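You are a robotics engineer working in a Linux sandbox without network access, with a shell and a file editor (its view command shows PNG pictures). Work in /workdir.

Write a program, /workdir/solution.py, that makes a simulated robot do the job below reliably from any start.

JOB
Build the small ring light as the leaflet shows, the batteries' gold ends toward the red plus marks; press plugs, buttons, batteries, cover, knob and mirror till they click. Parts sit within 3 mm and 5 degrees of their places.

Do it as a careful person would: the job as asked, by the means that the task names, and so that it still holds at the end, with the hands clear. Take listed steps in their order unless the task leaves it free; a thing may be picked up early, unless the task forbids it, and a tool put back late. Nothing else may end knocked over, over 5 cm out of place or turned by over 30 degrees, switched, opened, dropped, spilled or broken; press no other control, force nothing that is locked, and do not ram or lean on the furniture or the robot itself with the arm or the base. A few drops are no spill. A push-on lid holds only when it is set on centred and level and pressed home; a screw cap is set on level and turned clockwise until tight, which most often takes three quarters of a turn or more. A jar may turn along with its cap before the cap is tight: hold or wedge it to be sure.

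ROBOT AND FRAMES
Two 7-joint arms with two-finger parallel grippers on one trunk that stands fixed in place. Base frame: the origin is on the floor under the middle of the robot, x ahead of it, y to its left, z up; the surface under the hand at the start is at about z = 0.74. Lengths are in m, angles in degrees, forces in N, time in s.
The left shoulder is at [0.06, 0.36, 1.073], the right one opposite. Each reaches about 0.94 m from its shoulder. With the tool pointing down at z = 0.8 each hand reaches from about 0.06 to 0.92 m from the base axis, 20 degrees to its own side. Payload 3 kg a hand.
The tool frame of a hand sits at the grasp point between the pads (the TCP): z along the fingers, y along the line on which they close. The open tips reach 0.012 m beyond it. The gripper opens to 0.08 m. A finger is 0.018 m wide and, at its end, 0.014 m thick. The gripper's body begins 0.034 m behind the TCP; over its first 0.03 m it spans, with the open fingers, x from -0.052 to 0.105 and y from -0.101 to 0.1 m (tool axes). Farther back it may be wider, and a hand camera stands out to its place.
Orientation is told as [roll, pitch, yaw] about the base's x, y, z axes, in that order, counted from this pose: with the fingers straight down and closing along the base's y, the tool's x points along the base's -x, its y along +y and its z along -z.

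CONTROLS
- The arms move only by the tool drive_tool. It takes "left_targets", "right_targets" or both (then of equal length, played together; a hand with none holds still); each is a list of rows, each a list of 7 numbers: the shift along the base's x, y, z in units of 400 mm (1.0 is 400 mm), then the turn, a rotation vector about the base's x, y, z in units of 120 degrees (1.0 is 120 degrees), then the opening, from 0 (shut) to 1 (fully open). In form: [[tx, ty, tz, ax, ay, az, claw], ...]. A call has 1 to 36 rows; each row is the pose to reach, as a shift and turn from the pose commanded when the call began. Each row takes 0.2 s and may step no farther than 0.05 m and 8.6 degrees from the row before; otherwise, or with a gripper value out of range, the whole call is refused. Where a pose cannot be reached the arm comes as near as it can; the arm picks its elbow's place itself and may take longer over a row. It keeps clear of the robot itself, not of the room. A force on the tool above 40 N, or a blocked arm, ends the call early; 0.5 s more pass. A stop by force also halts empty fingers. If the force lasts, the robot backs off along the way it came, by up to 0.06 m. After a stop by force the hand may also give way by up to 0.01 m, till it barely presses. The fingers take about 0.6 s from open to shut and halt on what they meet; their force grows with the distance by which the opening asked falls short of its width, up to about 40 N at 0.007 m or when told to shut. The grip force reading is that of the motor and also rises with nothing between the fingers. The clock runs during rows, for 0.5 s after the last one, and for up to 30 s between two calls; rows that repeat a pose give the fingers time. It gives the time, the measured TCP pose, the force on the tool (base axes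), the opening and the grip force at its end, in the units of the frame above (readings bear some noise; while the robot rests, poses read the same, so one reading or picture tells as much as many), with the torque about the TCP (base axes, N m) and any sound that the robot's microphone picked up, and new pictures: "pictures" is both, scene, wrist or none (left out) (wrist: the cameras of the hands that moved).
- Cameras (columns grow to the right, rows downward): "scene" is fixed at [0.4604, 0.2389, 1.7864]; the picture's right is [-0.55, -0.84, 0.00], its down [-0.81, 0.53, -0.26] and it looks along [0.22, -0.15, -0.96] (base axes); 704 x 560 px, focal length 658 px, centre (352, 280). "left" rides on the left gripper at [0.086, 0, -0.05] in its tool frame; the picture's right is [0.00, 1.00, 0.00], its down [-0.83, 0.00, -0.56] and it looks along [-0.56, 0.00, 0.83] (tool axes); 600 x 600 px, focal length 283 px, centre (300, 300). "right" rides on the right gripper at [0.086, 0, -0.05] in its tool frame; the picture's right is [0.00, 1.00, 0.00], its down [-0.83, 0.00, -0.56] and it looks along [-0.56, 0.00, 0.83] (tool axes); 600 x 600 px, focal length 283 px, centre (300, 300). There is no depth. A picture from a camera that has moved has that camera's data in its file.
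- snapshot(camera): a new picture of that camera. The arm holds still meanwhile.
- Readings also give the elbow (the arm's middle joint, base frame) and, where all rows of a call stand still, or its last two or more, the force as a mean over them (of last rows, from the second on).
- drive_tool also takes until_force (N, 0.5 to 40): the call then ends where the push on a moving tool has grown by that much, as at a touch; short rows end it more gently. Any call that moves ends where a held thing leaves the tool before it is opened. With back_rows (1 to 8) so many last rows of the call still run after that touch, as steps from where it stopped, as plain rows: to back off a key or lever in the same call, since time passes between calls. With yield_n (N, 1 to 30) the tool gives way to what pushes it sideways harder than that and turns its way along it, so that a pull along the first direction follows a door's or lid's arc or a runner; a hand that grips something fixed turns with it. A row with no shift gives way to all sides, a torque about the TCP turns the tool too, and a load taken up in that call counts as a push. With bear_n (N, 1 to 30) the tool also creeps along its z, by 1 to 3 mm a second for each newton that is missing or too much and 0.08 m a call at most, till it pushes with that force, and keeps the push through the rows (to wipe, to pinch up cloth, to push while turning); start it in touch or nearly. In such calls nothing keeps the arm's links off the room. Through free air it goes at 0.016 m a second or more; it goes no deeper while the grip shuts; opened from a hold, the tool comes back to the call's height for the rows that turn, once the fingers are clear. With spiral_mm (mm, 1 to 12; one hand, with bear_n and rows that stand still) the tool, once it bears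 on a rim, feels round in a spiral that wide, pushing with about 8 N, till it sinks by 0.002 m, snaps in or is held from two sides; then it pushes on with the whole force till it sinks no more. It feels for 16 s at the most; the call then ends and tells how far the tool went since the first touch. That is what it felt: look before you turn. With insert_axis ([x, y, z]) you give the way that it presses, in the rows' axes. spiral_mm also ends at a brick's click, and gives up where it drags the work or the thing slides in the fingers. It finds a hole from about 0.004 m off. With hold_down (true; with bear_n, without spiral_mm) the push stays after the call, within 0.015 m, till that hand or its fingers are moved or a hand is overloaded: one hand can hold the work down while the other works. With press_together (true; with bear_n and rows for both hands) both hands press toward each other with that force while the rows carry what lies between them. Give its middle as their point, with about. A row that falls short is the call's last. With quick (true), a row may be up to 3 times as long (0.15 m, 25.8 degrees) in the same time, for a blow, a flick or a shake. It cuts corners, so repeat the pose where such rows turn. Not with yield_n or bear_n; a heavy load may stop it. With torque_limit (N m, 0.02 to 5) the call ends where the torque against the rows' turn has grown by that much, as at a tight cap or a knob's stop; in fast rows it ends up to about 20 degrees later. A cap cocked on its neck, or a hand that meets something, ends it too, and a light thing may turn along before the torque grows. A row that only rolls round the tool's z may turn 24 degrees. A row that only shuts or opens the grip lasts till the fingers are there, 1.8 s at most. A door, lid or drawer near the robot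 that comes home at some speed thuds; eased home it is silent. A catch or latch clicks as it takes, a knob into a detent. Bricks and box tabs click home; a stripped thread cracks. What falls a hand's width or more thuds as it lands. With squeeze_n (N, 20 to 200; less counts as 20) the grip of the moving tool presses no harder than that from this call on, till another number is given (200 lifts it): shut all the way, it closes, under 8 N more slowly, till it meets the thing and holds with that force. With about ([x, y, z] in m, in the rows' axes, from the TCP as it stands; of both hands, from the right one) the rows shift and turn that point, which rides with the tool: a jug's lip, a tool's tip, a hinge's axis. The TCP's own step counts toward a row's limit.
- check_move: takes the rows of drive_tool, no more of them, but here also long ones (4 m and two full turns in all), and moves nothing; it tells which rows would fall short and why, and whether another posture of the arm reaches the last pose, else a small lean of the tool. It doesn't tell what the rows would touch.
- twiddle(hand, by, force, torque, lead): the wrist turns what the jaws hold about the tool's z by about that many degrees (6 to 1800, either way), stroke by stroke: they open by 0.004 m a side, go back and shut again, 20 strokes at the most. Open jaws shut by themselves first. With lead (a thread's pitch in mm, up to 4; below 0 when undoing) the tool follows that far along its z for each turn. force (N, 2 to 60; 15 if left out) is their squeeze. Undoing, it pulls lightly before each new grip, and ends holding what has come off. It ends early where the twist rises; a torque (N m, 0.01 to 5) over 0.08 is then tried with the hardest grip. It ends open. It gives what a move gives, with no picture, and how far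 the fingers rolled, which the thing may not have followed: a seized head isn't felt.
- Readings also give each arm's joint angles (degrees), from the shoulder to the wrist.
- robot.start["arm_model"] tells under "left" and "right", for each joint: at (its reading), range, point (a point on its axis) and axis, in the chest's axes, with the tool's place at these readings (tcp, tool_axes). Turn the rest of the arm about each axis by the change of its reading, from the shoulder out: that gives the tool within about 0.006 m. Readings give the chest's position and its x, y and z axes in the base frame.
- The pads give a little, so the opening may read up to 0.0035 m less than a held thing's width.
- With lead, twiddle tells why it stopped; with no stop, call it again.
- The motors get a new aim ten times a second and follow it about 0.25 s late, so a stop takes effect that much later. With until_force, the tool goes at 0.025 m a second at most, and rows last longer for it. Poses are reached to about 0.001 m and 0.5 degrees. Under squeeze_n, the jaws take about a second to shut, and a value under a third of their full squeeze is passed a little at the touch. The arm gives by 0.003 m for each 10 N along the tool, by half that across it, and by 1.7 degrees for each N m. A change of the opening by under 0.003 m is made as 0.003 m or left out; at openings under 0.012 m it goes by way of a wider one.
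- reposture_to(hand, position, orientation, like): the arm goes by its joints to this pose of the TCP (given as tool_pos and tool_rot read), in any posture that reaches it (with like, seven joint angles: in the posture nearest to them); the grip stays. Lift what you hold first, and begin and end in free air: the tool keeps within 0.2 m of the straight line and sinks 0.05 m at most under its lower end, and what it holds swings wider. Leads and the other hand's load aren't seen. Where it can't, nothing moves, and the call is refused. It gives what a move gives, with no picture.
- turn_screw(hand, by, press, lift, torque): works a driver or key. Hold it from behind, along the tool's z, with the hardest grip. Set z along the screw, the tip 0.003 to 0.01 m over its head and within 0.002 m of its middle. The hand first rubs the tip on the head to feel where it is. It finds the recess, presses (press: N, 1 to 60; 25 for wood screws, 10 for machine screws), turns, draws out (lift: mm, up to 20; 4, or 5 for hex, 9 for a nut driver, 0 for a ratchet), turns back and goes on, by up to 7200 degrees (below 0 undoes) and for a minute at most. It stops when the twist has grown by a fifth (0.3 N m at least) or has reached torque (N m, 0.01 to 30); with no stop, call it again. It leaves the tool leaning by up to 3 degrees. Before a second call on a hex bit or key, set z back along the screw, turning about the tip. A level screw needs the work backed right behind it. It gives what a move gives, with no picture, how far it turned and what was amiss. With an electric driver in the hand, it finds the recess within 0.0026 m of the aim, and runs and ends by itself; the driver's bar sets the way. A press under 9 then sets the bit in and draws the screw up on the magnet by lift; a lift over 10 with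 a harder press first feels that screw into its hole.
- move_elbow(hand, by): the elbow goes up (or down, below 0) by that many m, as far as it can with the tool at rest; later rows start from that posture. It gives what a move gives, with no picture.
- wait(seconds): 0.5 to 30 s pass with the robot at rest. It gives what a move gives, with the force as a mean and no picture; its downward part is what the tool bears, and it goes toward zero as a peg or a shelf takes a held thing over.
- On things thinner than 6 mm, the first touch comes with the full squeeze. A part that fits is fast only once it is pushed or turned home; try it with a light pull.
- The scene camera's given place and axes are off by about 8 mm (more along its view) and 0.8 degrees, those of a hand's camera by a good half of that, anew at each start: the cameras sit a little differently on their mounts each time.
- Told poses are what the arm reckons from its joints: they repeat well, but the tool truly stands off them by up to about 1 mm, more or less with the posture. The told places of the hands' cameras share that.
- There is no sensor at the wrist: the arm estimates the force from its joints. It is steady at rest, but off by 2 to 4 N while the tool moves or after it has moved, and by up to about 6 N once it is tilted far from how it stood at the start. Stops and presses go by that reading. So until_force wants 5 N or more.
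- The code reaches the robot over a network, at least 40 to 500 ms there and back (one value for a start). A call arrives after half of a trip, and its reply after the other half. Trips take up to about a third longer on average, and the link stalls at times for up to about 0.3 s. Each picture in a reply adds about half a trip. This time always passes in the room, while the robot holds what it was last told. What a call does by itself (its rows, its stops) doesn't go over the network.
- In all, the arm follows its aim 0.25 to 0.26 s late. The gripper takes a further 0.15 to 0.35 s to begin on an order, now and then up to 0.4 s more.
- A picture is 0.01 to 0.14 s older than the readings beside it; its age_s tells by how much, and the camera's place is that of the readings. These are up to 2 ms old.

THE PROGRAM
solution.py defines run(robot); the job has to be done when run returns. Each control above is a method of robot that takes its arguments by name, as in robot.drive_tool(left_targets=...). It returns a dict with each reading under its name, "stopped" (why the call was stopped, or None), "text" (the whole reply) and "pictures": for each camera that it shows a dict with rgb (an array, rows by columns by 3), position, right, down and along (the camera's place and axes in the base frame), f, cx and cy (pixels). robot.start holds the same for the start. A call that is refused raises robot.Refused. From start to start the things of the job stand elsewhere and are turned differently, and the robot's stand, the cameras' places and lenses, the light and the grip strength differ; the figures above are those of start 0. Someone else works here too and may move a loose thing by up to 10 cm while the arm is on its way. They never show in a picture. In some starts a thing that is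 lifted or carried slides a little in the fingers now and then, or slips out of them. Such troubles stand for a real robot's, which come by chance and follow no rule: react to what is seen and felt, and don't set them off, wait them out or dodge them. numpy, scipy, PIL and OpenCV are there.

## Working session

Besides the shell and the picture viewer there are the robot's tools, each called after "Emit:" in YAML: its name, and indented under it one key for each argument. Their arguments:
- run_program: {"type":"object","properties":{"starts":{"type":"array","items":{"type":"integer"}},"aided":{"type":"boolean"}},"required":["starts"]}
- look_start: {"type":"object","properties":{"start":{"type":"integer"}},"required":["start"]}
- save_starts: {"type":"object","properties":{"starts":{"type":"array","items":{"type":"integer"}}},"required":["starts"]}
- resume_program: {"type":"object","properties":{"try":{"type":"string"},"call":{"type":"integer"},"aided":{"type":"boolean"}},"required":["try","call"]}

Start 0 reads:
time_s: 0.0
left_tool_pos: [0.4884, 0.265, 1.0106]
left_tool_rot: [0.0, 0.0, 0.1]
left_ft_force: [0.0, 0.0, 0.0]
left_wrist_torque: [0.0, 0.0, 0.0]
left_finger_gap: 0.08
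left_finger_force: 0.1
left_joint angles: [6.1, -14.2, 6.4, 143.8, 2.0, 50.3, 11.0]
left_elbow: [0.0609, 0.3511, 1.399]
right_tool_pos: [0.5085, -0.1329, 1.013]
right_tool_rot: [0.0, 0.0, 0.0]
right_ft_force: [0.0, 0.0, 0.0]
right_wrist_torque: [0.0, 0.0, 0.0]
right_finger_gap: 0.08
right_finger_force: 0.1
right_joint angles: [21.5, -3.7, 5.3, 132.0, 0.4, 51.6, 26.5]
right_elbow: [0.1151, -0.33, 1.394]
chest position: [0.0001, -0.0001, 1.073]
chest axes: [[1.0, 0.0004, 0.0], [-0.0004, 1.0, 0.0], [0.0, 0.0, 1.0]]
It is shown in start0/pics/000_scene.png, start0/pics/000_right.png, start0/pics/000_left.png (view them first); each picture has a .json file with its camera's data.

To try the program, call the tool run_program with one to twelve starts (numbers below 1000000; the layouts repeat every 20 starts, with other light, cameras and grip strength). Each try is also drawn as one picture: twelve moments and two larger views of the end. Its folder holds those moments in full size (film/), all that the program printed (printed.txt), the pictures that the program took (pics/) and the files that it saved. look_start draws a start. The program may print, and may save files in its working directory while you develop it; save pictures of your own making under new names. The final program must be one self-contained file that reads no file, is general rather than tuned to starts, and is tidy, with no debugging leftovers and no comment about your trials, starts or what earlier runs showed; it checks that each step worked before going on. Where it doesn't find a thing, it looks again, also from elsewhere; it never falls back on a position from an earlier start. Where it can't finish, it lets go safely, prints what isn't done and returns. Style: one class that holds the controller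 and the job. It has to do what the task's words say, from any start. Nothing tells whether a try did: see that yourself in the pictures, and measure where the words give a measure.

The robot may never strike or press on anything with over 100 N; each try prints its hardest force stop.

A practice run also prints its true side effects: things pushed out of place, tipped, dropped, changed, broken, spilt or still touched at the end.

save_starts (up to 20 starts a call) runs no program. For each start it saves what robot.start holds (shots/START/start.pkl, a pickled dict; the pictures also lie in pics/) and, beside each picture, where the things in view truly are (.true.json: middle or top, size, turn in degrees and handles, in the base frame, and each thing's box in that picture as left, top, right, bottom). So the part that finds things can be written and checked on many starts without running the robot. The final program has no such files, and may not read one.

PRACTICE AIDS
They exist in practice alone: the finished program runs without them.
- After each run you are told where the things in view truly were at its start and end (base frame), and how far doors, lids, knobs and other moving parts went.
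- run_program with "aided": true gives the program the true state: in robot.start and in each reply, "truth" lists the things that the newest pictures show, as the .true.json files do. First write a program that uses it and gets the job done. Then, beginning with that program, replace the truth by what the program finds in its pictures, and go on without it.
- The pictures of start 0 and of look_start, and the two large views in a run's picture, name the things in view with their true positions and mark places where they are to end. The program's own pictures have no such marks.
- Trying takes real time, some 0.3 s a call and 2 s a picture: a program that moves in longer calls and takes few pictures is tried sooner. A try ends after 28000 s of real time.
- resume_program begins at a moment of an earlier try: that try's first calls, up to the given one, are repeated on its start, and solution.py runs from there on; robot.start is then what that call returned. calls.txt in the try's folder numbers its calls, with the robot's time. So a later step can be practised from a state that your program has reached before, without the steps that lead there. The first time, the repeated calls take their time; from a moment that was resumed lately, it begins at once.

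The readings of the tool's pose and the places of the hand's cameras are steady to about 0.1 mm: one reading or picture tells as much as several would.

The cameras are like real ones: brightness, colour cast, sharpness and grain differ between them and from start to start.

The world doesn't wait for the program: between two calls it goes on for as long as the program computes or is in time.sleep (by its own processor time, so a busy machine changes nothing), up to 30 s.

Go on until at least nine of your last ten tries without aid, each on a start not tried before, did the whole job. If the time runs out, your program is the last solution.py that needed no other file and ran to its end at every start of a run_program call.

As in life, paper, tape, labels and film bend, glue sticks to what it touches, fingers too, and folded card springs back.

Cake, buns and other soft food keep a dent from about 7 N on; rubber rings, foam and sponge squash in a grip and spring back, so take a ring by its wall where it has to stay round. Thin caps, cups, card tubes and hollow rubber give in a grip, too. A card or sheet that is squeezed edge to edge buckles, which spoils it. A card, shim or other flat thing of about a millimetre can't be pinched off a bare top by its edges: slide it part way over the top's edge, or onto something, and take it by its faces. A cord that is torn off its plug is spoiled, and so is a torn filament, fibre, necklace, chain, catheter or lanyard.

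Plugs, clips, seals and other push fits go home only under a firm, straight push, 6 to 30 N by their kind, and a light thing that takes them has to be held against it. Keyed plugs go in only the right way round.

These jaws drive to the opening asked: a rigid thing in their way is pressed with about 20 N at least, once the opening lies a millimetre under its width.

```bash
cd /workdir; ls -laR . | head -60; nproc; free -g; python3 -c "import cv2, scipy, numpy; print(cv2.__version__, scipy.__version__, numpy.__version__)"; pip list 2>/dev/null
```

```text
.:
total 16
drwxr-xr-x  4 agent agent 4096 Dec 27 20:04 .
drwxr-xr-x 22 root  root  4096 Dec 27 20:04 ..
drwxr-xr-x  2 agent agent 4096 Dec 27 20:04 pics
drwxr-xr-x  3 agent agent 4096 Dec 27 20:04 start0

./pics:
total 8
drwxr-xr-x 2 agent agent 4096 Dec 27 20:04 .
drwxr-xr-x 4 agent agent 4096 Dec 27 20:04 ..

./start0:
total 12
drwxr-xr-x 3 agent agent 4096 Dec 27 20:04 .
drwxr-xr-x 4 agent agent 4096 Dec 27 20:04 ..
drwxr-xr-x 2 agent agent 4096 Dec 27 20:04 pics

./start0/pics:
total 1532
drwxr-xr-x 2 agent agent   4096 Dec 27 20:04 .
drwxr-xr-x 3 agent agent   4096 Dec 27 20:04 ..
-rw-r--r-- 1 agent agent    195 Jan  1  1970 000_left.json
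-rw-r--r-- 1 agent agent 483088 Jan  1  1970 000_left.png
-rw-r--r-- 1 agent agent    197 Jan  1  1970 000_right.json
-rw-r--r-- 1 agent agent 399652 Jan  1  1970 000_right.png
-rw-r--r-- 1 agent agent    198 Jan  1  1970 000_scene.json
-rw-r--r-- 1 agent agent 662937 Jan  1  1970 000_scene.png
2
               total        used        free      shared  buff/cache   available
Mem:               3           0           3           0           0           3
Swap:              0           0           0
4.12.0 1.16.1 2.3.5
```

View /workdir/start0/pics/000_scene.png

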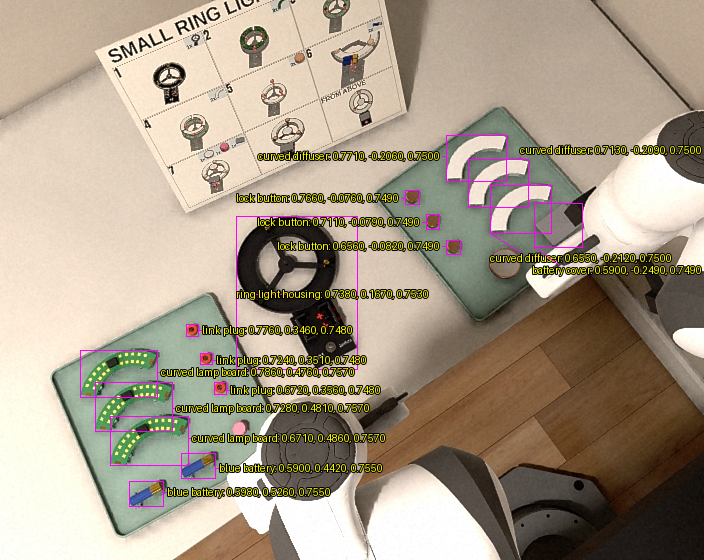

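View /workdir/start0/pics/000_right.png

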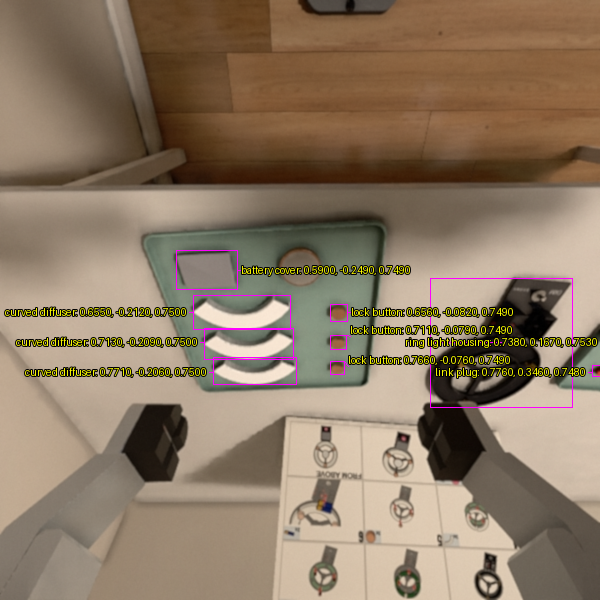

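View /workdir/start0/pics/000_left.png

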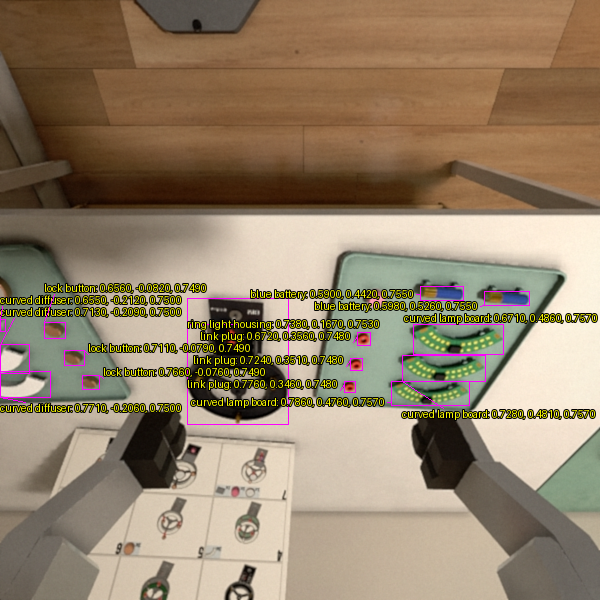

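Emit:
save_starts:
  starts: [0,1,2,3,4,5,6,7,8,9,10,11,12,13,14,15,16,17,18,19]

```text
shots/0: start.pkl, pics/000_scene.true.json, pics/000_right.true.json, pics/000_left.true.json
shots/1: start.pkl, pics/000_scene.true.json, pics/000_right.true.json, pics/000_left.true.json
shots/2: start.pkl, pics/000_scene.true.json, pics/000_right.true.json, pics/000_left.true.json
shots/3: start.pkl, pics/000_scene.true.json, pics/000_right.true.json, pics/000_left.true.json
shots/4: start.pkl, pics/000_scene.true.json, pics/000_right.true.json, pics/000_left.true.json
shots/5: start.pkl, pics/000_scene.true.json, pics/000_right.true.json, pics/000_left.true.json
shots/6: start.pkl, pics/000_scene.true.json, pics/000_right.true.json, pics/000_left.true.json
shots/7: start.pkl, pics/000_scene.true.json, pics/000_right.true.json, pics/000_left.true.json
shots/8: start.pkl, pics/000_scene.true.json, pics/000_right.true.json, pics/000_left.true.json
shots/9: start.pkl, pics/000_scene.true.json, pics/000_right.true.json, pics/000_left.true.json
shots/10: start.pkl, pics/000_scene.true.json, pics/000_right.true.json, pics/000_left.true.json
shots/11: start.pkl, pics/000_scene.true.json, pics/000_right.true.json, pics/000_left.true.json
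shots/12: start.pkl, pics/000_scene.true.json, pics/000_right.true.json, pics/000_left.true.json
shots/13: start.pkl, pics/000_scene.true.json, pics/000_right.true.json, pics/000_left.true.json
shots/14: start.pkl, pics/000_scene.true.json, pics/000_right.true.json, pics/000_left.true.json
shots/15: start.pkl, pics/000_scene.true.json, pics/000_right.true.json, pics/000_left.true.json
shots/16: start.pkl, pics/000_scene.true.json, pics/000_right.true.json, pics/000_left.true.json
shots/17: start.pkl, pics/000_scene.true.json, pics/000_right.true.json, pics/000_left.true.json
shots/18: start.pkl, pics/000_scene.true.json, pics/000_right.true.json, pics/000_left.true.json
shots/19: start.pkl, pics/000_scene.true.json, pics/000_right.true.json, pics/000_left.true.json
```

Emit:
look_start:
  start: 1

```text
time_s: 0.0
left_tool_pos: [0.645, 0.1943, 1.0235]
left_tool_rot: [0.0, 0.1, 0.0]
left_ft_force: [0.0, 0.0, 0.0]
left_wrist_torque: [0.0, 0.0, 0.0]
left_finger_gap: 0.0799
left_finger_force: 0.2
left_joint angles: [10.4, 12.9, 5.8, 109.0, -1.5, 58.3, 16.8]
left_elbow: [0.207, 0.325, 1.3631]
right_tool_pos: [0.5478, -0.3084, 1.0396]
right_tool_rot: [0.1, 0.1, -0.1]
right_ft_force: [0.0, 0.0, 0.0]
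right_wrist_torque: [0.0, 0.0, 0.0]
right_finger_gap: 0.0799
right_finger_force: 0.1
right_joint angles: [2.8, -7.6, 3.1, 132.2, 0.6, 55.5, 5.7]
right_elbow: [0.1, -0.3541, 1.3969]
chest position: [0.0, -0.0, 1.0731]
chest axes: [[1.0, 0.0, 0.0], [0.0, 1.0, 0.0], [0.0, 0.0, 1.0]]
pictures: runs/002_start1/pics/000_scene.png, runs/002_start1/pics/000_right.png, runs/002_start1/pics/000_left.png
```

```bash
cd /workdir; ls shots/0 shots/0/pics runs/*; cat shots/0/pics/000_scene.true.json; echo; cat shots/0/pics/000_scene.json; python3 -c "
import pickle
d=pickle.load(open('shots/0/start.pkl','rb'))
for k,v in d.items():
    if k=='pictures':
        for c,p in v.items():
            print(c,{a:(b if a!='rgb' else b.shape) for a,b in p.items()})
    else: print(k,repr(v))
"
```

```text
runs/002_start1:
pics

shots/0:
pics
start.pkl

shots/0/pics:
000_left.json
000_left.png
000_left.true.json
000_right.json
000_right.png
000_right.true.json
000_scene.json
000_scene.png
000_scene.true.json
{"time_s": 0.0, "things": [{"name": "ring light housing", "centre": [0.738, 0.167, 0.753], "size": [0.166, 0.259, 0.027], "yaw": -96.0, "tilt": 0, "foot_top_z": [0.74, 0.767], "box": [236, 216, 357, 369]}, {"name": "curved lamp board", "centre": [0.786, 0.476, 0.757], "size": [0.13, 0.048, 0.01], "yaw": -95.0, "tilt": 0, "foot_top_z": [0.752, 0.762], "box": [80, 350, 157, 397]}, {"name": "curved diffuser", "centre": [0.771, -0.206, 0.75], "size": [0.13, 0.048, 0.013], "yaw": -87.0, "tilt": 0, "foot_top_z": [0.744, 0.757], "box": [446, 135, 506, 181]}, {"name": "curved lamp board", "centre": [0.728, 0.481, 0.757], "size": [0.13, 0.048, 0.01], "yaw": -95.0, "tilt": 0, "foot_top_z": [0.752, 0.762], "box": [95, 382, 172, 431]}, {"name": "curved diffuser", "centre": [0.713, -0.209, 0.75], "size":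 [0.13, 0.048, 0.013], "yaw": -87.0, "tilt": 0, "foot_top_z": [0.744, 0.757], "box": [468, 159, 528, 207]}, {"name": "curved lamp board", "centre": [0.671, 0.486, 0.757], "size": [0.13, 0.048, 0.01], "yaw": -95.0, "tilt": 0, "foot_top_z": [0.752, 0.762], "box": [110, 416, 188, 465]}, {"name": "curved diffuser", "centre": [0.655, -0.212, 0.75], "size": [0.13, 0.048, 0.013], "yaw": -87.0, "tilt": 0, "foot_top_z": [0.744, 0.757], "box": [490, 185, 551, 233]}, {"name": "link plug", "centre": [0.776, 0.346, 0.748], "size": [0.017, 0.017, 0.009], "yaw": -95.0, "tilt": 0, "foot_top_z": [0.744, 0.753], "box": [186, 324, 198, 336]}, {"name": "lock button", "centre": [0.766, -0.076, 0.749], "size": [0.022, 0.022, 0.01], "yaw": -87.0, "tilt": 0, "foot_top_z": [0.744, 0.754], "box": [405, 190, 419, 204]}, {"name": "link plug", "centre": [0.724, 0.351, 0.748], "size": [0.017, 0.017, 0.009], "yaw": -95.0, "tilt": 0, "foot_top_z": [0.744, 0.753], "box": [200, 353, 212, 364]}, {"name": "lock button", "centre": [0.711, -0.079, 0.749], "size": [0.022, 0.022, 0.01], "yaw": -87.0, "tilt": 0, "foot_top_z": [0.744, 0.754], "box": [426, 214, 439, 229]}, {"name": "link plug", "centre": [0.672, 0.356, 0.748], "size": [0.017, 0.017, 0.009], "yaw": -95.0, "tilt": 0, "foot_top_z": [0.744, 0.753], "box": [214, 382, 226, 394]}, {"name": "lock button", "centre": [0.656, -0.082, 0.749], "size": [0.022, 0.022, 0.01], "yaw": -87.0, "tilt": 0, "foot_top_z": [0.744, 0.754], "box": [446, 240, 460, 254]}, {"name": "blue battery", "centre": [0.598, 0.526, 0.755], "size": [0.05, 0.014, 0.014], "yaw": -95.0, "tilt": 9, "foot_top_z": [0.747, 0.763], "box": [129, 481, 163, 506]}, {"name": "blue battery", "centre": [0.59, 0.442, 0.755], "size": [0.05, 0.014, 0.014], "yaw": -95.0, "tilt": 9, "foot_top_z": [0.747, 0.763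], "box": [181, 453, 215, 478]}, {"name": "battery cover", "centre": [0.59, -0.249, 0.749], "size": [0.064, 0.047, 0.01], "yaw": -87.0, "tilt": 0, "foot_top_z": [0.744, 0.753], "box": [534, 203, 582, 247]}]}
{"position": [0.4604, 0.2389, 1.7864], "right": [-0.5498, -0.8353, 0.0], "down": [-0.8057, 0.5303, -0.2638], "along": [0.2204, -0.1451, -0.9646], "f": 657.6, "cx": 352.0, "cy": 280.0, "age_s": 0.08}stopped None
text 'time_s: 0.0\nleft_tool_pos: [0.4884, 0.265, 1.0106]\nleft_tool_rot: [0.0, 0.0, 0.1]\nleft_ft_force: [0.0, 0.0, 0.0]\nleft_wrist_torque: [0.0, 0.0, 0.0]\nleft_finger_gap: 0.08\nleft_finger_force: 0.1\nleft_joint angles: [6.1, -14.2, 6.4, 143.8, 2.0, 50.3, 11.0]\nleft_elbow: [0.0609, 0.3511, 1.399]\nright_tool_pos: [0.5085, -0.1329, 1.013]\nright_tool_rot: [0.0, 0.0, 0.0]\nright_ft_force: [0.0, 0.0, 0.0]\nright_wrist_torque: [0.0, 0.0, 0.0]\nright_finger_gap: 0.08\nright_finger_force: 0.1\nright_joint angles: [21.5, -3.7, 5.3, 132.0, 0.4, 51.6, 26.5]\nright_elbow: [0.1151, -0.33, 1.394]\nchest position: [0.0001, -0.0001, 1.073]\nchest axes: [[1.0, 0.0004, 0.0], [-0.0004, 1.0, 0.0], [0.0, 0.0, 1.0]]'
time_s 0.0
left_tool_pos [0.4884, 0.265, 1.0106]
left_tool_rot [0.0, 0.0, 0.1]
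left_ft_force [0.0, 0.0, 0.0]
left_wrist_torque [0.0, 0.0, 0.0]
left_finger_gap 0.08
left_finger_force 0.1
left_joint angles [6.1, -14.2, 6.4, 143.8, 2.0, 50.3, 11.0]
left_elbow [0.0609, 0.3511, 1.399]
right_tool_pos [0.5085, -0.1329, 1.013]
right_tool_rot [0.0, 0.0, 0.0]
right_ft_force [0.0, 0.0, 0.0]
right_wrist_torque [0.0, 0.0, 0.0]
right_finger_gap 0.08
right_finger_force 0.1
right_joint angles [21.5, -3.7, 5.3, 132.0, 0.4, 51.6, 26.5]
right_elbow [0.1151, -0.33, 1.394]
chest position [0.0001, -0.0001, 1.073]
chest axes [[1.0, 0.0004, 0.0], [-0.0004, 1.0, 0.0], [0.0, 0.0, 1.0]]
scene {'position': array([0.4604, 0.2389, 1.7864]), 'right': array([-0.5498, -0.8353,  0.    ]), 'down': array([-0.8057,  0.5303, -0.2638]), 'along': array([ 0.2204, -0.1451, -0.9646]), 'f': 657.6, 'cx': 352.0, 'cy': 280.0, 'age_s': 0.08, 'rgb': (560, 704, 3)}
right {'position': array([ 0.4229, -0.1332,  1.0632]), 'right': array([-1.9e-03,  1.0e+00, -4.0e-04]), 'down': array([0.8275, 0.0018, 0.5616]), 'along': array([ 5.616e-01,  8.000e-04, -8.275e-01]), 'f': 283.0, 'cx': 300.0, 'cy': 300.0, 'age_s': 0.051, 'rgb': (600, 600, 3)}
left {'position': array([0.4025, 0.2647, 1.0613]), 'right': array([-2.2e-03,  1.0e+00,  1.0e-04]), 'down': array([0.8272, 0.0018, 0.5618]), 'along': array([ 0.5618,  0.0013, -0.8272]), 'f': 283.0, 'cx': 300.0, 'cy': 300.0, 'age_s': 0.041, 'rgb': (600, 600, 3)}
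arm_model {'left': {'at': [6.07, -14.2, 6.41, 143.83, 2.04, 50.29, 11.02], 'range': [[-164.0, 164.0], [-99.0, 99.0], [-164.0, 164.0], [6.0, 174.0], [-164.0, 164.0], [-33.0, 179.0], [-209.0, 119.0]], 'point': [[0.06, 0.36, 0.0], [0.06, 0.36, 0.0], [-0.0171, 0.3682, 0.3063], [0.061, 0.3506, 0.3265], [0.4022, 0.2814, 0.1446], [0.4022, 0.2814, 0.1446], [0.4886, 0.2646, 0.0377]], 'axis': [[0.0, 0.0, -1.0], [0.1057, 0.9944, 0.0], [0.244, -0.0259, -0.9694], [0.2127, 0.9767, 0.0274], [-0.7554, 0.1466, 0.6387], [0.1906, 0.9817, 0.0], [-0.0004, 0.0, 1.0]], 'slides': [False, False, False, False, False, False, False], 'tcp': [0.4886, 0.2646, -0.0623], 'tool_axes': [[-1.0, -0.0005, -0.0004], [-0.0005, 1.0, 0.0], [0.0004, 0.0, -1.0]]}, 'right': {'at': [21.49, -3.66, 5.29, 132.0, 0.43, 51.65, 26.49], 'range': [[-164.0, 164.0], [-99.0, 99.0], [-164.0, 164.0], [6.0, 174.0], [-164.0, 164.0], [-33.0, 179.0], [-209.0, 119.0]], 'point': [[0.06, -0.36, 0.0], [0.06, -0.36, 0.0], [0.0413, -0.3674, 0.3154], [0.1147, -0.3303, 0.3206], [0.4298, -0.1725, 0.147], [0.4298, -0.1725, 0.147], [0.5085, -0.1332, 0.04]], 'axis': [[0.0, 0.0, 1.0], [-0.3663, 0.9305, 0.0], [-0.0593, -0.0234, 0.998], [-0.4504, 0.8928, -0.0059], [0.7018, 0.3499, -0.6205], [-0.4463, 0.8949, 0.0], [-0.0001, -0.0001, -1.0]], 'slides': [False, False, False, False, False, False, False], 'tcp': [0.5085, -0.1332, -0.06], 'tool_axes': [[-1.0, -0.0003, 0.0001], [-0.0003, 1.0, -0.0001], [-0.0001, -0.0001, -1.0]]}}
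```

View /workdir/runs/002_start1/pics/000_scene.png

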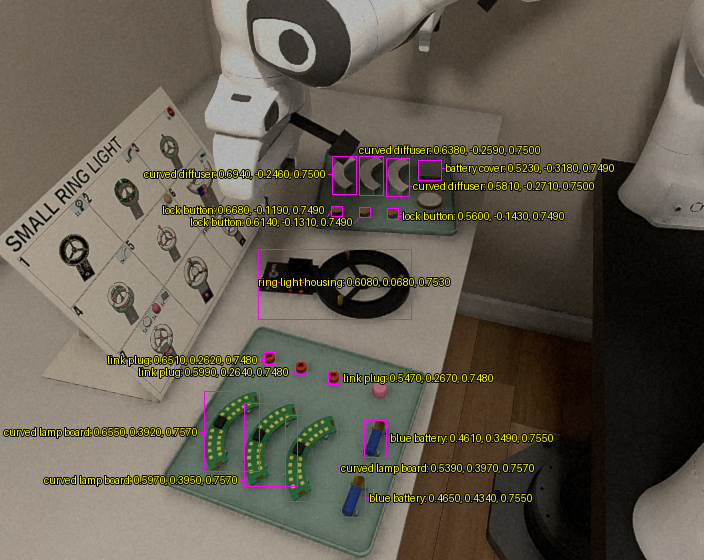

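```bash
cd /workdir; mkdir -p tmp; cat > tmp/mont.py <<'E'
import pickle, numpy as np, cv2, json
for g in range(4):
    ims=[]
    for s in range(g*6,min(20,g*6+6)):
        d=pickle.load(open(f'shots/{s}/start.pkl','rb'))
        im=d['pictures']['scene']['rgb'][:,:,::-1].copy()
        cv2.putText(im,str(s),(10,30),0,1,(0,0,255),2)
        ims.append(im)
    while len(ims)<6: ims.append(np.zeros_like(ims[0]))
    cv2.imwrite(f'tmp/m{g}.png',np.vstack([np.hstack(ims[:3]),np.hstack(ims[3:])]))
for s in range(20):
    d=pickle.load(open(f'shots/{s}/start.pkl','rb'))
    p=d['pictures']['scene']
    print(s,p['position'],p['along'],p['f'],d['pictures']['left']['f'],d['pictures']['right']['f'],d['left_tool_pos'],d['right_tool_pos'],d['chest position'],d['chest axes'][0])
    seen={}
    for c in ['scene','left','right']:
        for t in json.load(open(f'shots/{s}/pics/000_{c}.true.json'))['things']:
            seen[(t['name'],tuple(t['centre']))]=t
    done=set()
    for k,t in sorted(seen.items()):
        if t['name'] in done: continue
        done.add(t['name'])
        print('    ',t['name'],t['centre'],t['size'],t['yaw'],t['tilt'],t['foot_top_z'], sum(1 for q in seen if q[0]==t['name']), {a:b for a,b in t.items() if a not in ('name','centre','size','yaw','tilt','foot_top_z','box')})
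E
python3 tmp/mont.py
```

```text
0 [0.4604 0.2389 1.7864] [ 0.2204 -0.1451 -0.9646] 657.6 283.0 283.0 [0.4884, 0.265, 1.0106] [0.5085, -0.1329, 1.013] [0.0001, -0.0001, 1.073] [1.0, 0.0004, 0.0]
     battery cover [0.59, -0.249, 0.749] [0.064, 0.047, 0.01] -87.0 0 [0.744, 0.753] 1 {}
     blue battery [0.59, 0.442, 0.755] [0.05, 0.014, 0.014] -95.0 9 [0.747, 0.763] 2 {}
     curved diffuser [0.655, -0.212, 0.75] [0.13, 0.048, 0.013] -87.0 0 [0.744, 0.757] 3 {}
     curved lamp board [0.671, 0.486, 0.757] [0.13, 0.048, 0.01] -95.0 0 [0.752, 0.762] 3 {}
     link plug [0.672, 0.356, 0.748] [0.017, 0.017, 0.009] -95.0 0 [0.744, 0.753] 3 {}
     lock button [0.656, -0.082, 0.749] [0.022, 0.022, 0.01] -87.0 0 [0.744, 0.754] 3 {}
     ring light housing [0.738, 0.167, 0.753] [0.166, 0.259, 0.027] -96.0 0 [0.74, 0.767] 1 {}
1 [0.3715 0.7516 1.4388] [ 0.2103 -0.6825 -0.7   ] 580.6 283.0 283.0 [0.645, 0.1943, 1.0235] [0.5478, -0.3084, 1.0396] [0.0, -0.0, 1.0731] [1.0, 0.0, 0.0]
     battery cover [0.523, -0.318, 0.749] [0.064, 0.047, 0.01] -77.0 0 [0.744, 0.753] 1 {}
     blue battery [0.461, 0.349, 0.755] [0.05, 0.014, 0.014] -93.0 9 [0.747, 0.763] 2 {}
     curved diffuser [0.581, -0.271, 0.75] [0.13, 0.048, 0.013] -77.0 0 [0.744, 0.757] 3 {}
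     curved lamp board [0.539, 0.397, 0.757] [0.13, 0.048, 0.01] -93.0 0 [0.752, 0.762] 3 {}
     link plug [0.547, 0.267, 0.748] [0.017, 0.017, 0.009] -93.0 0 [0.744, 0.753] 3 {}
     lock button [0.56, -0.143, 0.749] [0.022, 0.022, 0.01] -77.0 0 [0.744, 0.754] 3 {}
     ring light housing [0.608, 0.068, 0.753] [0.166, 0.259, 0.027] 101.0 0 [0.74, 0.767] 1 {}
2 [0.0777 0.5401 1.4123] [ 0.6013 -0.4351 -0.6701] 769.3 283.0 283.0 [0.6626, 0.2007, 1.0727] [0.5566, -0.2414, 1.0589] [-0.0001, 0.0, 1.0731] [1.0, 0.0004, 0.0]
     battery cover [0.54, -0.288, 0.749] [0.064, 0.047, 0.01] -97.0 0 [0.744, 0.753] 1 {}
     blue battery [0.528, 0.334, 0.755] [0.05, 0.014, 0.014] -92.0 9 [0.747, 0.763] 2 {}
     curved diffuser [0.61, -0.264, 0.75] [0.13, 0.048, 0.013] -97.0 0 [0.744, 0.757] 3 {}
     curved lamp board [0.607, 0.383, 0.757] [0.13, 0.048, 0.01] -92.0 0 [0.752, 0.762] 3 {}
     link plug [0.615, 0.252, 0.748] [0.017, 0.017, 0.009] -92.0 0 [0.744, 0.753] 3 {}
     lock button [0.634, -0.135, 0.749] [0.022, 0.022, 0.01] -97.0 0 [0.744, 0.754] 3 {}
     ring light housing [0.668, 0.068, 0.753] [0.166, 0.259, 0.027] -96.0 0 [0.74, 0.767] 1 {}
3 [0.1957 0.6435 1.3837] [ 0.4831 -0.6294 -0.6087] 672.6 283.0 283.0 [0.5536, 0.1307, 1.0034] [0.45, -0.2876, 1.0778] [-0.0, 0.0001, 1.0729] [1.0, 0.0, 0.0]
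     battery cover [0.57, -0.363, 0.749] [0.064, 0.047, 0.01] -95.0 0 [0.744, 0.753] 1 {}
     blue battery [0.585, 0.383, 0.755] [0.05, 0.014, 0.014] -84.0 9 [0.747, 0.763] 2 {}
     curved diffuser [0.64, -0.336, 0.75] [0.13, 0.048, 0.013] -95.0 0 [0.744, 0.757] 3 {}
     curved lamp board [0.665, 0.359, 0.757] [0.13, 0.048, 0.01] -84.0 0 [0.752, 0.762] 3 {}
     link plug [0.693, 0.231, 0.748] [0.017, 0.017, 0.009] -84.0 0 [0.744, 0.753] 3 {}
     lock button [0.659, -0.207, 0.749] [0.022, 0.022, 0.01] -95.0 0 [0.744, 0.754] 3 {}
     ring light housing [0.711, 0.003, 0.753] [0.166, 0.259, 0.027] -73.0 0 [0.74, 0.767] 1 {}
4 [0.2476 0.8819 1.1936] [ 0.4076 -0.8172 -0.4076] 716.0 283.0 283.0 [0.5219, 0.2492, 1.0844] [0.5828, -0.2714, 1.0577] [0.0001, 0.0, 1.073] [1.0, 0.0004, 0.0]
     battery cover [0.569, -0.282, 0.749] [0.064, 0.047, 0.01] -85.0 0 [0.744, 0.753] 1 {}
     blue battery [0.522, 0.446, 0.755] [0.05, 0.014, 0.014] -79.0 9 [0.747, 0.763] 2 {}
     curved diffuser [0.633, -0.243, 0.75] [0.13, 0.048, 0.013] -85.0 0 [0.744, 0.757] 3 {}
     curved lamp board [0.603, 0.428, 0.757] [0.13, 0.048, 0.01] -79.0 0 [0.752, 0.762] 3 {}
     link plug [0.642, 0.304, 0.748] [0.017, 0.017, 0.009] -79.0 0 [0.744, 0.753] 3 {}
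     lock button [0.628, -0.112, 0.749] [0.022, 0.022, 0.01] -85.0 0 [0.744, 0.754] 3 {}
     ring light housing [0.652, 0.096, 0.753] [0.166, 0.259, 0.027] 82.0 0 [0.74, 0.767] 1 {}
5 [0.1831 0.6432 1.469 ] [ 0.3895 -0.555  -0.735 ] 671.7 283.0 283.0 [0.6433, 0.1493, 0.9872] [0.5629, -0.3016, 0.9962] [0.0, -0.0002, 1.0729] [1.0, 0.0004, 0.0]
     battery cover [0.423, -0.356, 0.749] [0.064, 0.047, 0.01] -96.0 0 [0.744, 0.753] 1 {}
     blue battery [0.411, 0.386, 0.755] [0.05, 0.014, 0.014] -88.0 9 [0.747, 0.763] 2 {}
     curved diffuser [0.494, -0.33, 0.75] [0.13, 0.048, 0.013] -96.0 0 [0.744, 0.757] 3 {}
     curved lamp board [0.488, 0.356, 0.757] [0.13, 0.048, 0.01] -88.0 0 [0.752, 0.762] 3 {}
     link plug [0.507, 0.227, 0.748] [0.017, 0.017, 0.009] -88.0 0 [0.744, 0.753] 3 {}
     lock button [0.515, -0.202, 0.749] [0.022, 0.022, 0.01] -96.0 0 [0.744, 0.754] 3 {}
     ring light housing [0.534, 0.06, 0.753] [0.166, 0.259, 0.027] -85.0 0 [0.74, 0.767] 1 {}
6 [ 0.4372 -0.2638  1.6447] [ 0.2671  0.4089 -0.8726] 697.8 283.0 283.0 [0.5335, 0.3689, 1.0579] [0.4066, -0.0564, 1.0784] [-0.0003, -0.0, 1.073] [1.0, 0.0, 0.0]
     battery cover [0.603, -0.14, 0.749] [0.064, 0.047, 0.01] -90.0 0 [0.744, 0.753] 1 {}
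     blue battery [0.597, 0.501, 0.755] [0.05, 0.014, 0.014] -104.0 9 [0.747, 0.763] 2 {}
     curved diffuser [0.671, -0.107, 0.75] [0.13, 0.048, 0.013] -90.0 0 [0.744, 0.757] 3 {}
     curved lamp board [0.684, 0.532, 0.757] [0.13, 0.048, 0.01] -104.0 0 [0.752, 0.762] 3 {}
     link plug [0.665, 0.403, 0.748] [0.017, 0.017, 0.009] -104.0 0 [0.744, 0.753] 3 {}
     lock button [0.679, 0.022, 0.749] [0.022, 0.022, 0.01] -90.0 0 [0.744, 0.754] 3 {}
     ring light housing [0.732, 0.196, 0.753] [0.166, 0.259, 0.027] -98.0 0 [0.74, 0.767] 1 {}
7 [ 0.3995 -0.0193  1.7871] [ 0.3569 -0.012  -0.9341] 682.9 283.0 283.0 [0.4787, 0.0788, 1.0084] [0.4914, -0.3824, 0.9823] [-0.0001, -0.0002, 1.0731] [1.0, 0.0004, 0.0]
     battery cover [0.651, -0.405, 0.749] [0.064, 0.047, 0.01] -95.0 0 [0.744, 0.753] 1 {}
     blue battery [0.647, 0.298, 0.755] [0.05, 0.014, 0.014] -106.0 9 [0.747, 0.763] 2 {}
     curved diffuser [0.72, -0.377, 0.75] [0.13, 0.048, 0.013] -95.0 0 [0.744, 0.757] 3 {}
     curved lamp board [0.734, 0.327, 0.757] [0.13, 0.048, 0.01] -106.0 0 [0.752, 0.762] 3 {}
     link plug [0.712, 0.198, 0.748] [0.017, 0.017, 0.009] -106.0 0 [0.744, 0.753] 3 {}
     lock button [0.739, -0.248, 0.749] [0.022, 0.022, 0.01] -95.0 0 [0.744, 0.754] 3 {}
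     ring light housing [0.758, -0.039, 0.753] [0.166, 0.259, 0.027] 97.0 0 [0.74, 0.767] 1 {}
8 [0.014  0.5923 1.3644] [ 0.6162 -0.5118 -0.5987] 674.8 283.0 283.0 [0.6159, 0.1615, 1.0371] [0.6197, -0.3144, 0.9779] [-0.0001, -0.0001, 1.073] [1.0, 0.0, 0.0]
     blue battery [0.412, 0.384, 0.755] [0.05, 0.014, 0.014] -88.0 9 [0.747, 0.763] 2 {}
     curved diffuser [0.505, -0.269, 0.75] [0.13, 0.048, 0.013] -96.0 0 [0.744, 0.757] 3 {}
     curved lamp board [0.489, 0.354, 0.757] [0.13, 0.048, 0.01] -88.0 0 [0.752, 0.762] 3 {}
     dimmer knob [0.436, 0.222, 0.751] [0.021, 0.021, 0.014] -88.0 0 [0.744, 0.758] 1 {}
     link plug [0.507, 0.224, 0.748] [0.017, 0.017, 0.009] -88.0 0 [0.744, 0.753] 3 {}
     lock button [0.527, -0.141, 0.749] [0.022, 0.022, 0.01] -96.0 0 [0.744, 0.754] 3 {}
     ring light housing [0.548, 0.043, 0.753] [0.166, 0.259, 0.027] -94.0 0 [0.74, 0.767] 1 {}
9 [0.4711 1.1457 1.6256] [ 0.2116 -0.748  -0.6291] 769.3 283.0 283.0 [0.4618, 0.2414, 1.018] [0.578, -0.2049, 1.0431] [-0.0001, -0.0001, 1.073] [1.0, 0.0004, 0.0]
     battery cover [0.623, -0.287, 0.749] [0.064, 0.047, 0.01] -75.0 0 [0.744, 0.753] 1 {}
     blue battery [0.566, 0.437, 0.755] [0.05, 0.014, 0.014] -93.0 9 [0.747, 0.763] 2 {}
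     curved diffuser [0.679, -0.238, 0.75] [0.13, 0.048, 0.013] -75.0 0 [0.744, 0.757] 3 {}
     curved lamp board [0.645, 0.484, 0.757] [0.13, 0.048, 0.01] -93.0 0 [0.752, 0.762] 3 {}
     link plug [0.651, 0.353, 0.748] [0.017, 0.017, 0.009] -93.0 0 [0.744, 0.753] 3 {}
     lock button [0.652, -0.11, 0.749] [0.022, 0.022, 0.01] -75.0 0 [0.744, 0.754] 3 {}
     ring light housing [0.697, 0.166, 0.753] [0.166, 0.259, 0.027] -91.0 0 [0.74, 0.767] 1 {}
10 [0.1129 0.6564 1.3628] [ 0.4567 -0.6554 -0.6016] 598.5 283.0 283.0 [0.6535, 0.1478, 0.9899] [0.4509, -0.3477, 0.9818] [0.0, -0.0001, 1.0729] [1.0, 0.0004, 0.0]
     battery cover [0.469, -0.42, 0.749] [0.064, 0.047, 0.01] -78.0 0 [0.744, 0.753] 1 {}
     blue battery [0.427, 0.299, 0.755] [0.05, 0.014, 0.014] -93.0 9 [0.747, 0.763] 2 {}
     curved diffuser [0.528, -0.373, 0.75] [0.13, 0.048, 0.013] -78.0 0 [0.744, 0.757] 3 {}
     curved lamp board [0.506, 0.347, 0.757] [0.13, 0.048, 0.01] -93.0 0 [0.752, 0.762] 3 {}
     link plug [0.512, 0.216, 0.748] [0.017, 0.017, 0.009] -93.0 0 [0.744, 0.753] 3 {}
     lock button [0.508, -0.244, 0.749] [0.022, 0.022, 0.01] -78.0 0 [0.744, 0.754] 3 {}
     ring light housing [0.593, -0.042, 0.753] [0.166, 0.259, 0.027] 86.0 0 [0.74, 0.767] 1 {}
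11 [0.2447 0.5729 1.4981] [ 0.31   -0.5388 -0.7834] 696.1 283.0 283.0 [0.5536, 0.1451, 1.041] [0.4464, -0.287, 1.0584] [-0.0001, 0.0, 1.073] [1.0, 0.0, 0.0]
     battery cover [0.452, -0.372, 0.749] [0.064, 0.047, 0.01] -93.0 0 [0.744, 0.753] 1 {}
     blue battery [0.432, 0.252, 0.755] [0.05, 0.014, 0.014] -94.0 9 [0.747, 0.763] 2 {}
     curved diffuser [0.521, -0.342, 0.75] [0.13, 0.048, 0.013] -93.0 0 [0.744, 0.757] 3 {}
     curved lamp board [0.512, 0.299, 0.757] [0.13, 0.048, 0.01] -94.0 0 [0.752, 0.762] 3 {}
     link plug [0.517, 0.168, 0.748] [0.017, 0.017, 0.009] -94.0 0 [0.744, 0.753] 3 {}
     lock button [0.535, -0.213, 0.749] [0.022, 0.022, 0.01] -93.0 0 [0.744, 0.754] 3 {}
     ring light housing [0.525, -0.019, 0.753] [0.166, 0.259, 0.027] -79.0 0 [0.74, 0.767] 1 {}
12 [0.0697 0.7442 1.1537] [ 0.5156 -0.7707 -0.3744] 673.4 283.0 283.0 [0.5054, 0.2011, 1.0351] [0.5727, -0.2558, 1.0875] [-0.0002, -0.0001, 1.0731] [1.0, 0.0004, 0.0]
     battery cover [0.468, -0.305, 0.749] [0.064, 0.047, 0.01] -77.0 0 [0.744, 0.753] 1 {}
     blue battery [0.416, 0.314, 0.755] [0.05, 0.014, 0.014] -92.0 9 [0.747, 0.763] 2 {}
     curved diffuser [0.526, -0.258, 0.75] [0.13, 0.048, 0.013] -77.0 0 [0.744, 0.757] 3 {}
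     curved lamp board [0.494, 0.363, 0.757] [0.13, 0.048, 0.01] -92.0 0 [0.752, 0.762] 3 {}
     link plug [0.503, 0.233, 0.748] [0.017, 0.017, 0.009] -92.0 0 [0.744, 0.753] 3 {}
     lock button [0.505, -0.13, 0.749] [0.022, 0.022, 0.01] -77.0 0 [0.744, 0.754] 3 {}
     ring light housing [0.523, 0.06, 0.753] [0.166, 0.259, 0.027] -90.0 0 [0.74, 0.767] 1 {}
13 [0.2682 0.8277 1.1995] [ 0.3765 -0.8228 -0.4257] 674.5 283.0 283.0 [0.5774, 0.2375, 1.0847] [0.5811, -0.2741, 1.0679] [0.0001, -0.0, 1.073] [1.0, 0.0004, 0.0]
     battery cover [0.529, -0.292, 0.749] [0.064, 0.047, 0.01] -91.0 0 [0.744, 0.753] 1 {}
     blue battery [0.533, 0.339, 0.755] [0.05, 0.014, 0.014] -96.0 9 [0.747, 0.763] 2 {}
     curved diffuser [0.597, -0.261, 0.75] [0.13, 0.048, 0.013] -91.0 0 [0.744, 0.757] 3 {}
     curved lamp board [0.614, 0.383, 0.757] [0.13, 0.048, 0.01] -96.0 0 [0.752, 0.762] 3 {}
     link plug [0.615, 0.252, 0.748] [0.017, 0.017, 0.009] -96.0 0 [0.744, 0.753] 3 {}
     lock button [0.608, -0.131, 0.749] [0.022, 0.022, 0.01] -91.0 0 [0.744, 0.754] 3 {}
     ring light housing [0.62, 0.047, 0.753] [0.166, 0.259, 0.027] -93.0 0 [0.74, 0.767] 1 {}
14 [0.0886 0.6576 1.3576] [ 0.5406 -0.6148 -0.5743] 665.4 283.0 283.0 [0.4855, 0.1957, 1.0617] [0.5218, -0.3135, 1.0459] [-0.0, -0.0001, 1.073] [1.0, 0.0, 0.0]
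     battery cover [0.538, -0.327, 0.749] [0.064, 0.047, 0.01] -86.0 0 [0.744, 0.753] 1 {}
     blue battery [0.533, 0.36, 0.755] [0.05, 0.014, 0.014] -98.0 9 [0.747, 0.763] 2 {}
     curved diffuser [0.603, -0.289, 0.75] [0.13, 0.048, 0.013] -86.0 0 [0.744, 0.757] 3 {}
     curved lamp board [0.615, 0.401, 0.757] [0.13, 0.048, 0.01] -98.0 0 [0.752, 0.762] 3 {}
     link plug [0.611, 0.27, 0.748] [0.017, 0.017, 0.009] -98.0 0 [0.744, 0.753] 3 {}
     lock button [0.602, -0.159, 0.749] [0.022, 0.022, 0.01] -86.0 0 [0.744, 0.754] 3 {}
     ring light housing [0.639, 0.036, 0.753] [0.166, 0.259, 0.027] 75.0 0 [0.74, 0.767] 1 {}
15 [0.0672 0.6061 1.3623] [ 0.573  -0.5737 -0.5853] 673.9 283.0 283.0 [0.6184, 0.1485, 1.0163] [0.5495, -0.3491, 0.9969] [-0.0001, 0.0001, 1.073] [1.0, 0.0004, 0.0]
     battery cover [0.5, -0.325, 0.749] [0.064, 0.047, 0.01] -93.0 0 [0.744, 0.753] 1 {}
     blue battery [0.479, 0.374, 0.755] [0.05, 0.014, 0.014] -82.0 9 [0.747, 0.763] 2 {}
     curved diffuser [0.569, -0.296, 0.75] [0.13, 0.048, 0.013] -93.0 0 [0.744, 0.757] 3 {}
     curved lamp board [0.559, 0.352, 0.757] [0.13, 0.048, 0.01] -82.0 0 [0.752, 0.762] 3 {}
     link plug [0.59, 0.225, 0.748] [0.017, 0.017, 0.009] -82.0 0 [0.744, 0.753] 3 {}
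     lock button [0.583, -0.166, 0.749] [0.022, 0.022, 0.01] -93.0 0 [0.744, 0.754] 3 {}
     ring light housing [0.584, 0.001, 0.753] [0.166, 0.259, 0.027] -89.0 0 [0.74, 0.767] 1 {}
16 [0.482  0.8994 1.0503] [ 0.2048 -0.9495 -0.2379] 753.4 283.0 283.0 [0.6118, 0.2167, 0.985] [0.4705, -0.25, 0.9939] [0.0001, -0.0002, 1.0729] [1.0, 0.0, 0.0]
     battery cover [0.586, -0.312, 0.749] [0.064, 0.047, 0.01] -88.0 0 [0.744, 0.753] 1 {}
     blue battery [0.565, 0.387, 0.755] [0.05, 0.014, 0.014] -84.0 9 [0.747, 0.763] 2 {}
     curved diffuser [0.652, -0.276, 0.75] [0.13, 0.048, 0.013] -88.0 0 [0.744, 0.757] 3 {}
     curved lamp board [0.644, 0.363, 0.757] [0.13, 0.048, 0.01] -84.0 0 [0.752, 0.762] 3 {}
     link plug [0.672, 0.235, 0.748] [0.017, 0.017, 0.009] -84.0 0 [0.744, 0.753] 3 {}
     lock button [0.655, -0.146, 0.749] [0.022, 0.022, 0.01] -88.0 0 [0.744, 0.754] 3 {}
     ring light housing [0.733, 0.025, 0.753] [0.166, 0.259, 0.027] 95.0 0 [0.74, 0.767] 1 {}
17 [0.1742 0.6677 1.4161] [ 0.4911 -0.5768 -0.6528] 713.3 283.0 283.0 [0.5374, 0.1841, 1.0079] [0.543, -0.1571, 1.0741] [-0.0002, 0.0001, 1.0731] [1.0, 0.0004, 0.0]
     battery cover [0.563, -0.255, 0.749] [0.064, 0.047, 0.01] -91.0 0 [0.744, 0.753] 1 {}
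     blue battery [0.587, 0.373, 0.755] [0.05, 0.014, 0.014] -92.0 9 [0.747, 0.763] 2 {}
     curved diffuser [0.631, -0.223, 0.75] [0.13, 0.048, 0.013] -91.0 0 [0.744, 0.757] 3 {}
     curved lamp board [0.664, 0.423, 0.757] [0.13, 0.048, 0.01] -92.0 0 [0.752, 0.762] 3 {}
     link plug [0.674, 0.293, 0.748] [0.017, 0.017, 0.009] -92.0 0 [0.744, 0.753] 3 {}
     lock button [0.64, -0.093, 0.749] [0.022, 0.022, 0.01] -91.0 0 [0.744, 0.754] 3 {}
     ring light housing [0.671, 0.112, 0.753] [0.166, 0.259, 0.027] -82.0 0 [0.74, 0.767] 1 {}
18 [0.0936 0.8779 1.1409] [ 0.5398 -0.7614 -0.359 ] 692.5 283.0 283.0 [0.5213, 0.3727, 0.9996] [0.5408, -0.1783, 1.0101] [0.0, 0.0, 1.0729] [1.0, 0.0004, 0.0]
     battery cover [0.478, -0.168, 0.749] [0.064, 0.047, 0.01] -90.0 0 [0.744, 0.753] 1 {}
     blue battery [0.501, 0.441, 0.755] [0.05, 0.014, 0.014] -90.0 9 [0.747, 0.763] 2 {}
     curved diffuser [0.545, -0.135, 0.75] [0.13, 0.048, 0.013] -90.0 0 [0.744, 0.757] 3 {}
     curved lamp board [0.577, 0.493, 0.757] [0.13, 0.048, 0.01] -90.0 0 [0.752, 0.762] 3 {}
     link plug [0.59, 0.363, 0.748] [0.017, 0.017, 0.009] -90.0 0 [0.744, 0.753] 3 {}
     lock button [0.552, -0.004, 0.749] [0.022, 0.022, 0.01] -90.0 0 [0.744, 0.754] 3 {}
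     ring light housing [0.591, 0.178, 0.753] [0.166, 0.259, 0.027] -84.0 0 [0.74, 0.767] 1 {}
19 [0.1637 0.8204 1.2007] [ 0.4561 -0.7728 -0.4413] 680.7 283.0 283.0 [0.5529, 0.2712, 0.9981] [0.577, -0.2486, 0.9951] [-0.0001, -0.0001, 1.0731] [1.0, 0.0004, 0.0]
     battery cover [0.497, -0.328, 0.749] [0.064, 0.047, 0.01] -86.0 0 [0.744, 0.753] 1 {}
     blue battery [0.474, 0.459, 0.755] [0.05, 0.014, 0.014] -88.0 9 [0.747, 0.763] 2 {}
     curved diffuser [0.562, -0.291, 0.75] [0.13, 0.048, 0.013] -86.0 0 [0.744, 0.757] 3 {}
     curved lamp board [0.551, 0.428, 0.757] [0.13, 0.048, 0.01] -88.0 0 [0.752, 0.762] 3 {}
     link plug [0.569, 0.299, 0.748] [0.017, 0.017, 0.009] -88.0 0 [0.744, 0.753] 3 {}
     lock button [0.562, -0.161, 0.749] [0.022, 0.022, 0.01] -86.0 0 [0.744, 0.754] 3 {}
     ring light housing [0.598, 0.101, 0.753] [0.166, 0.259, 0.027] 77.0 0 [0.74, 0.767] 1 {}
```

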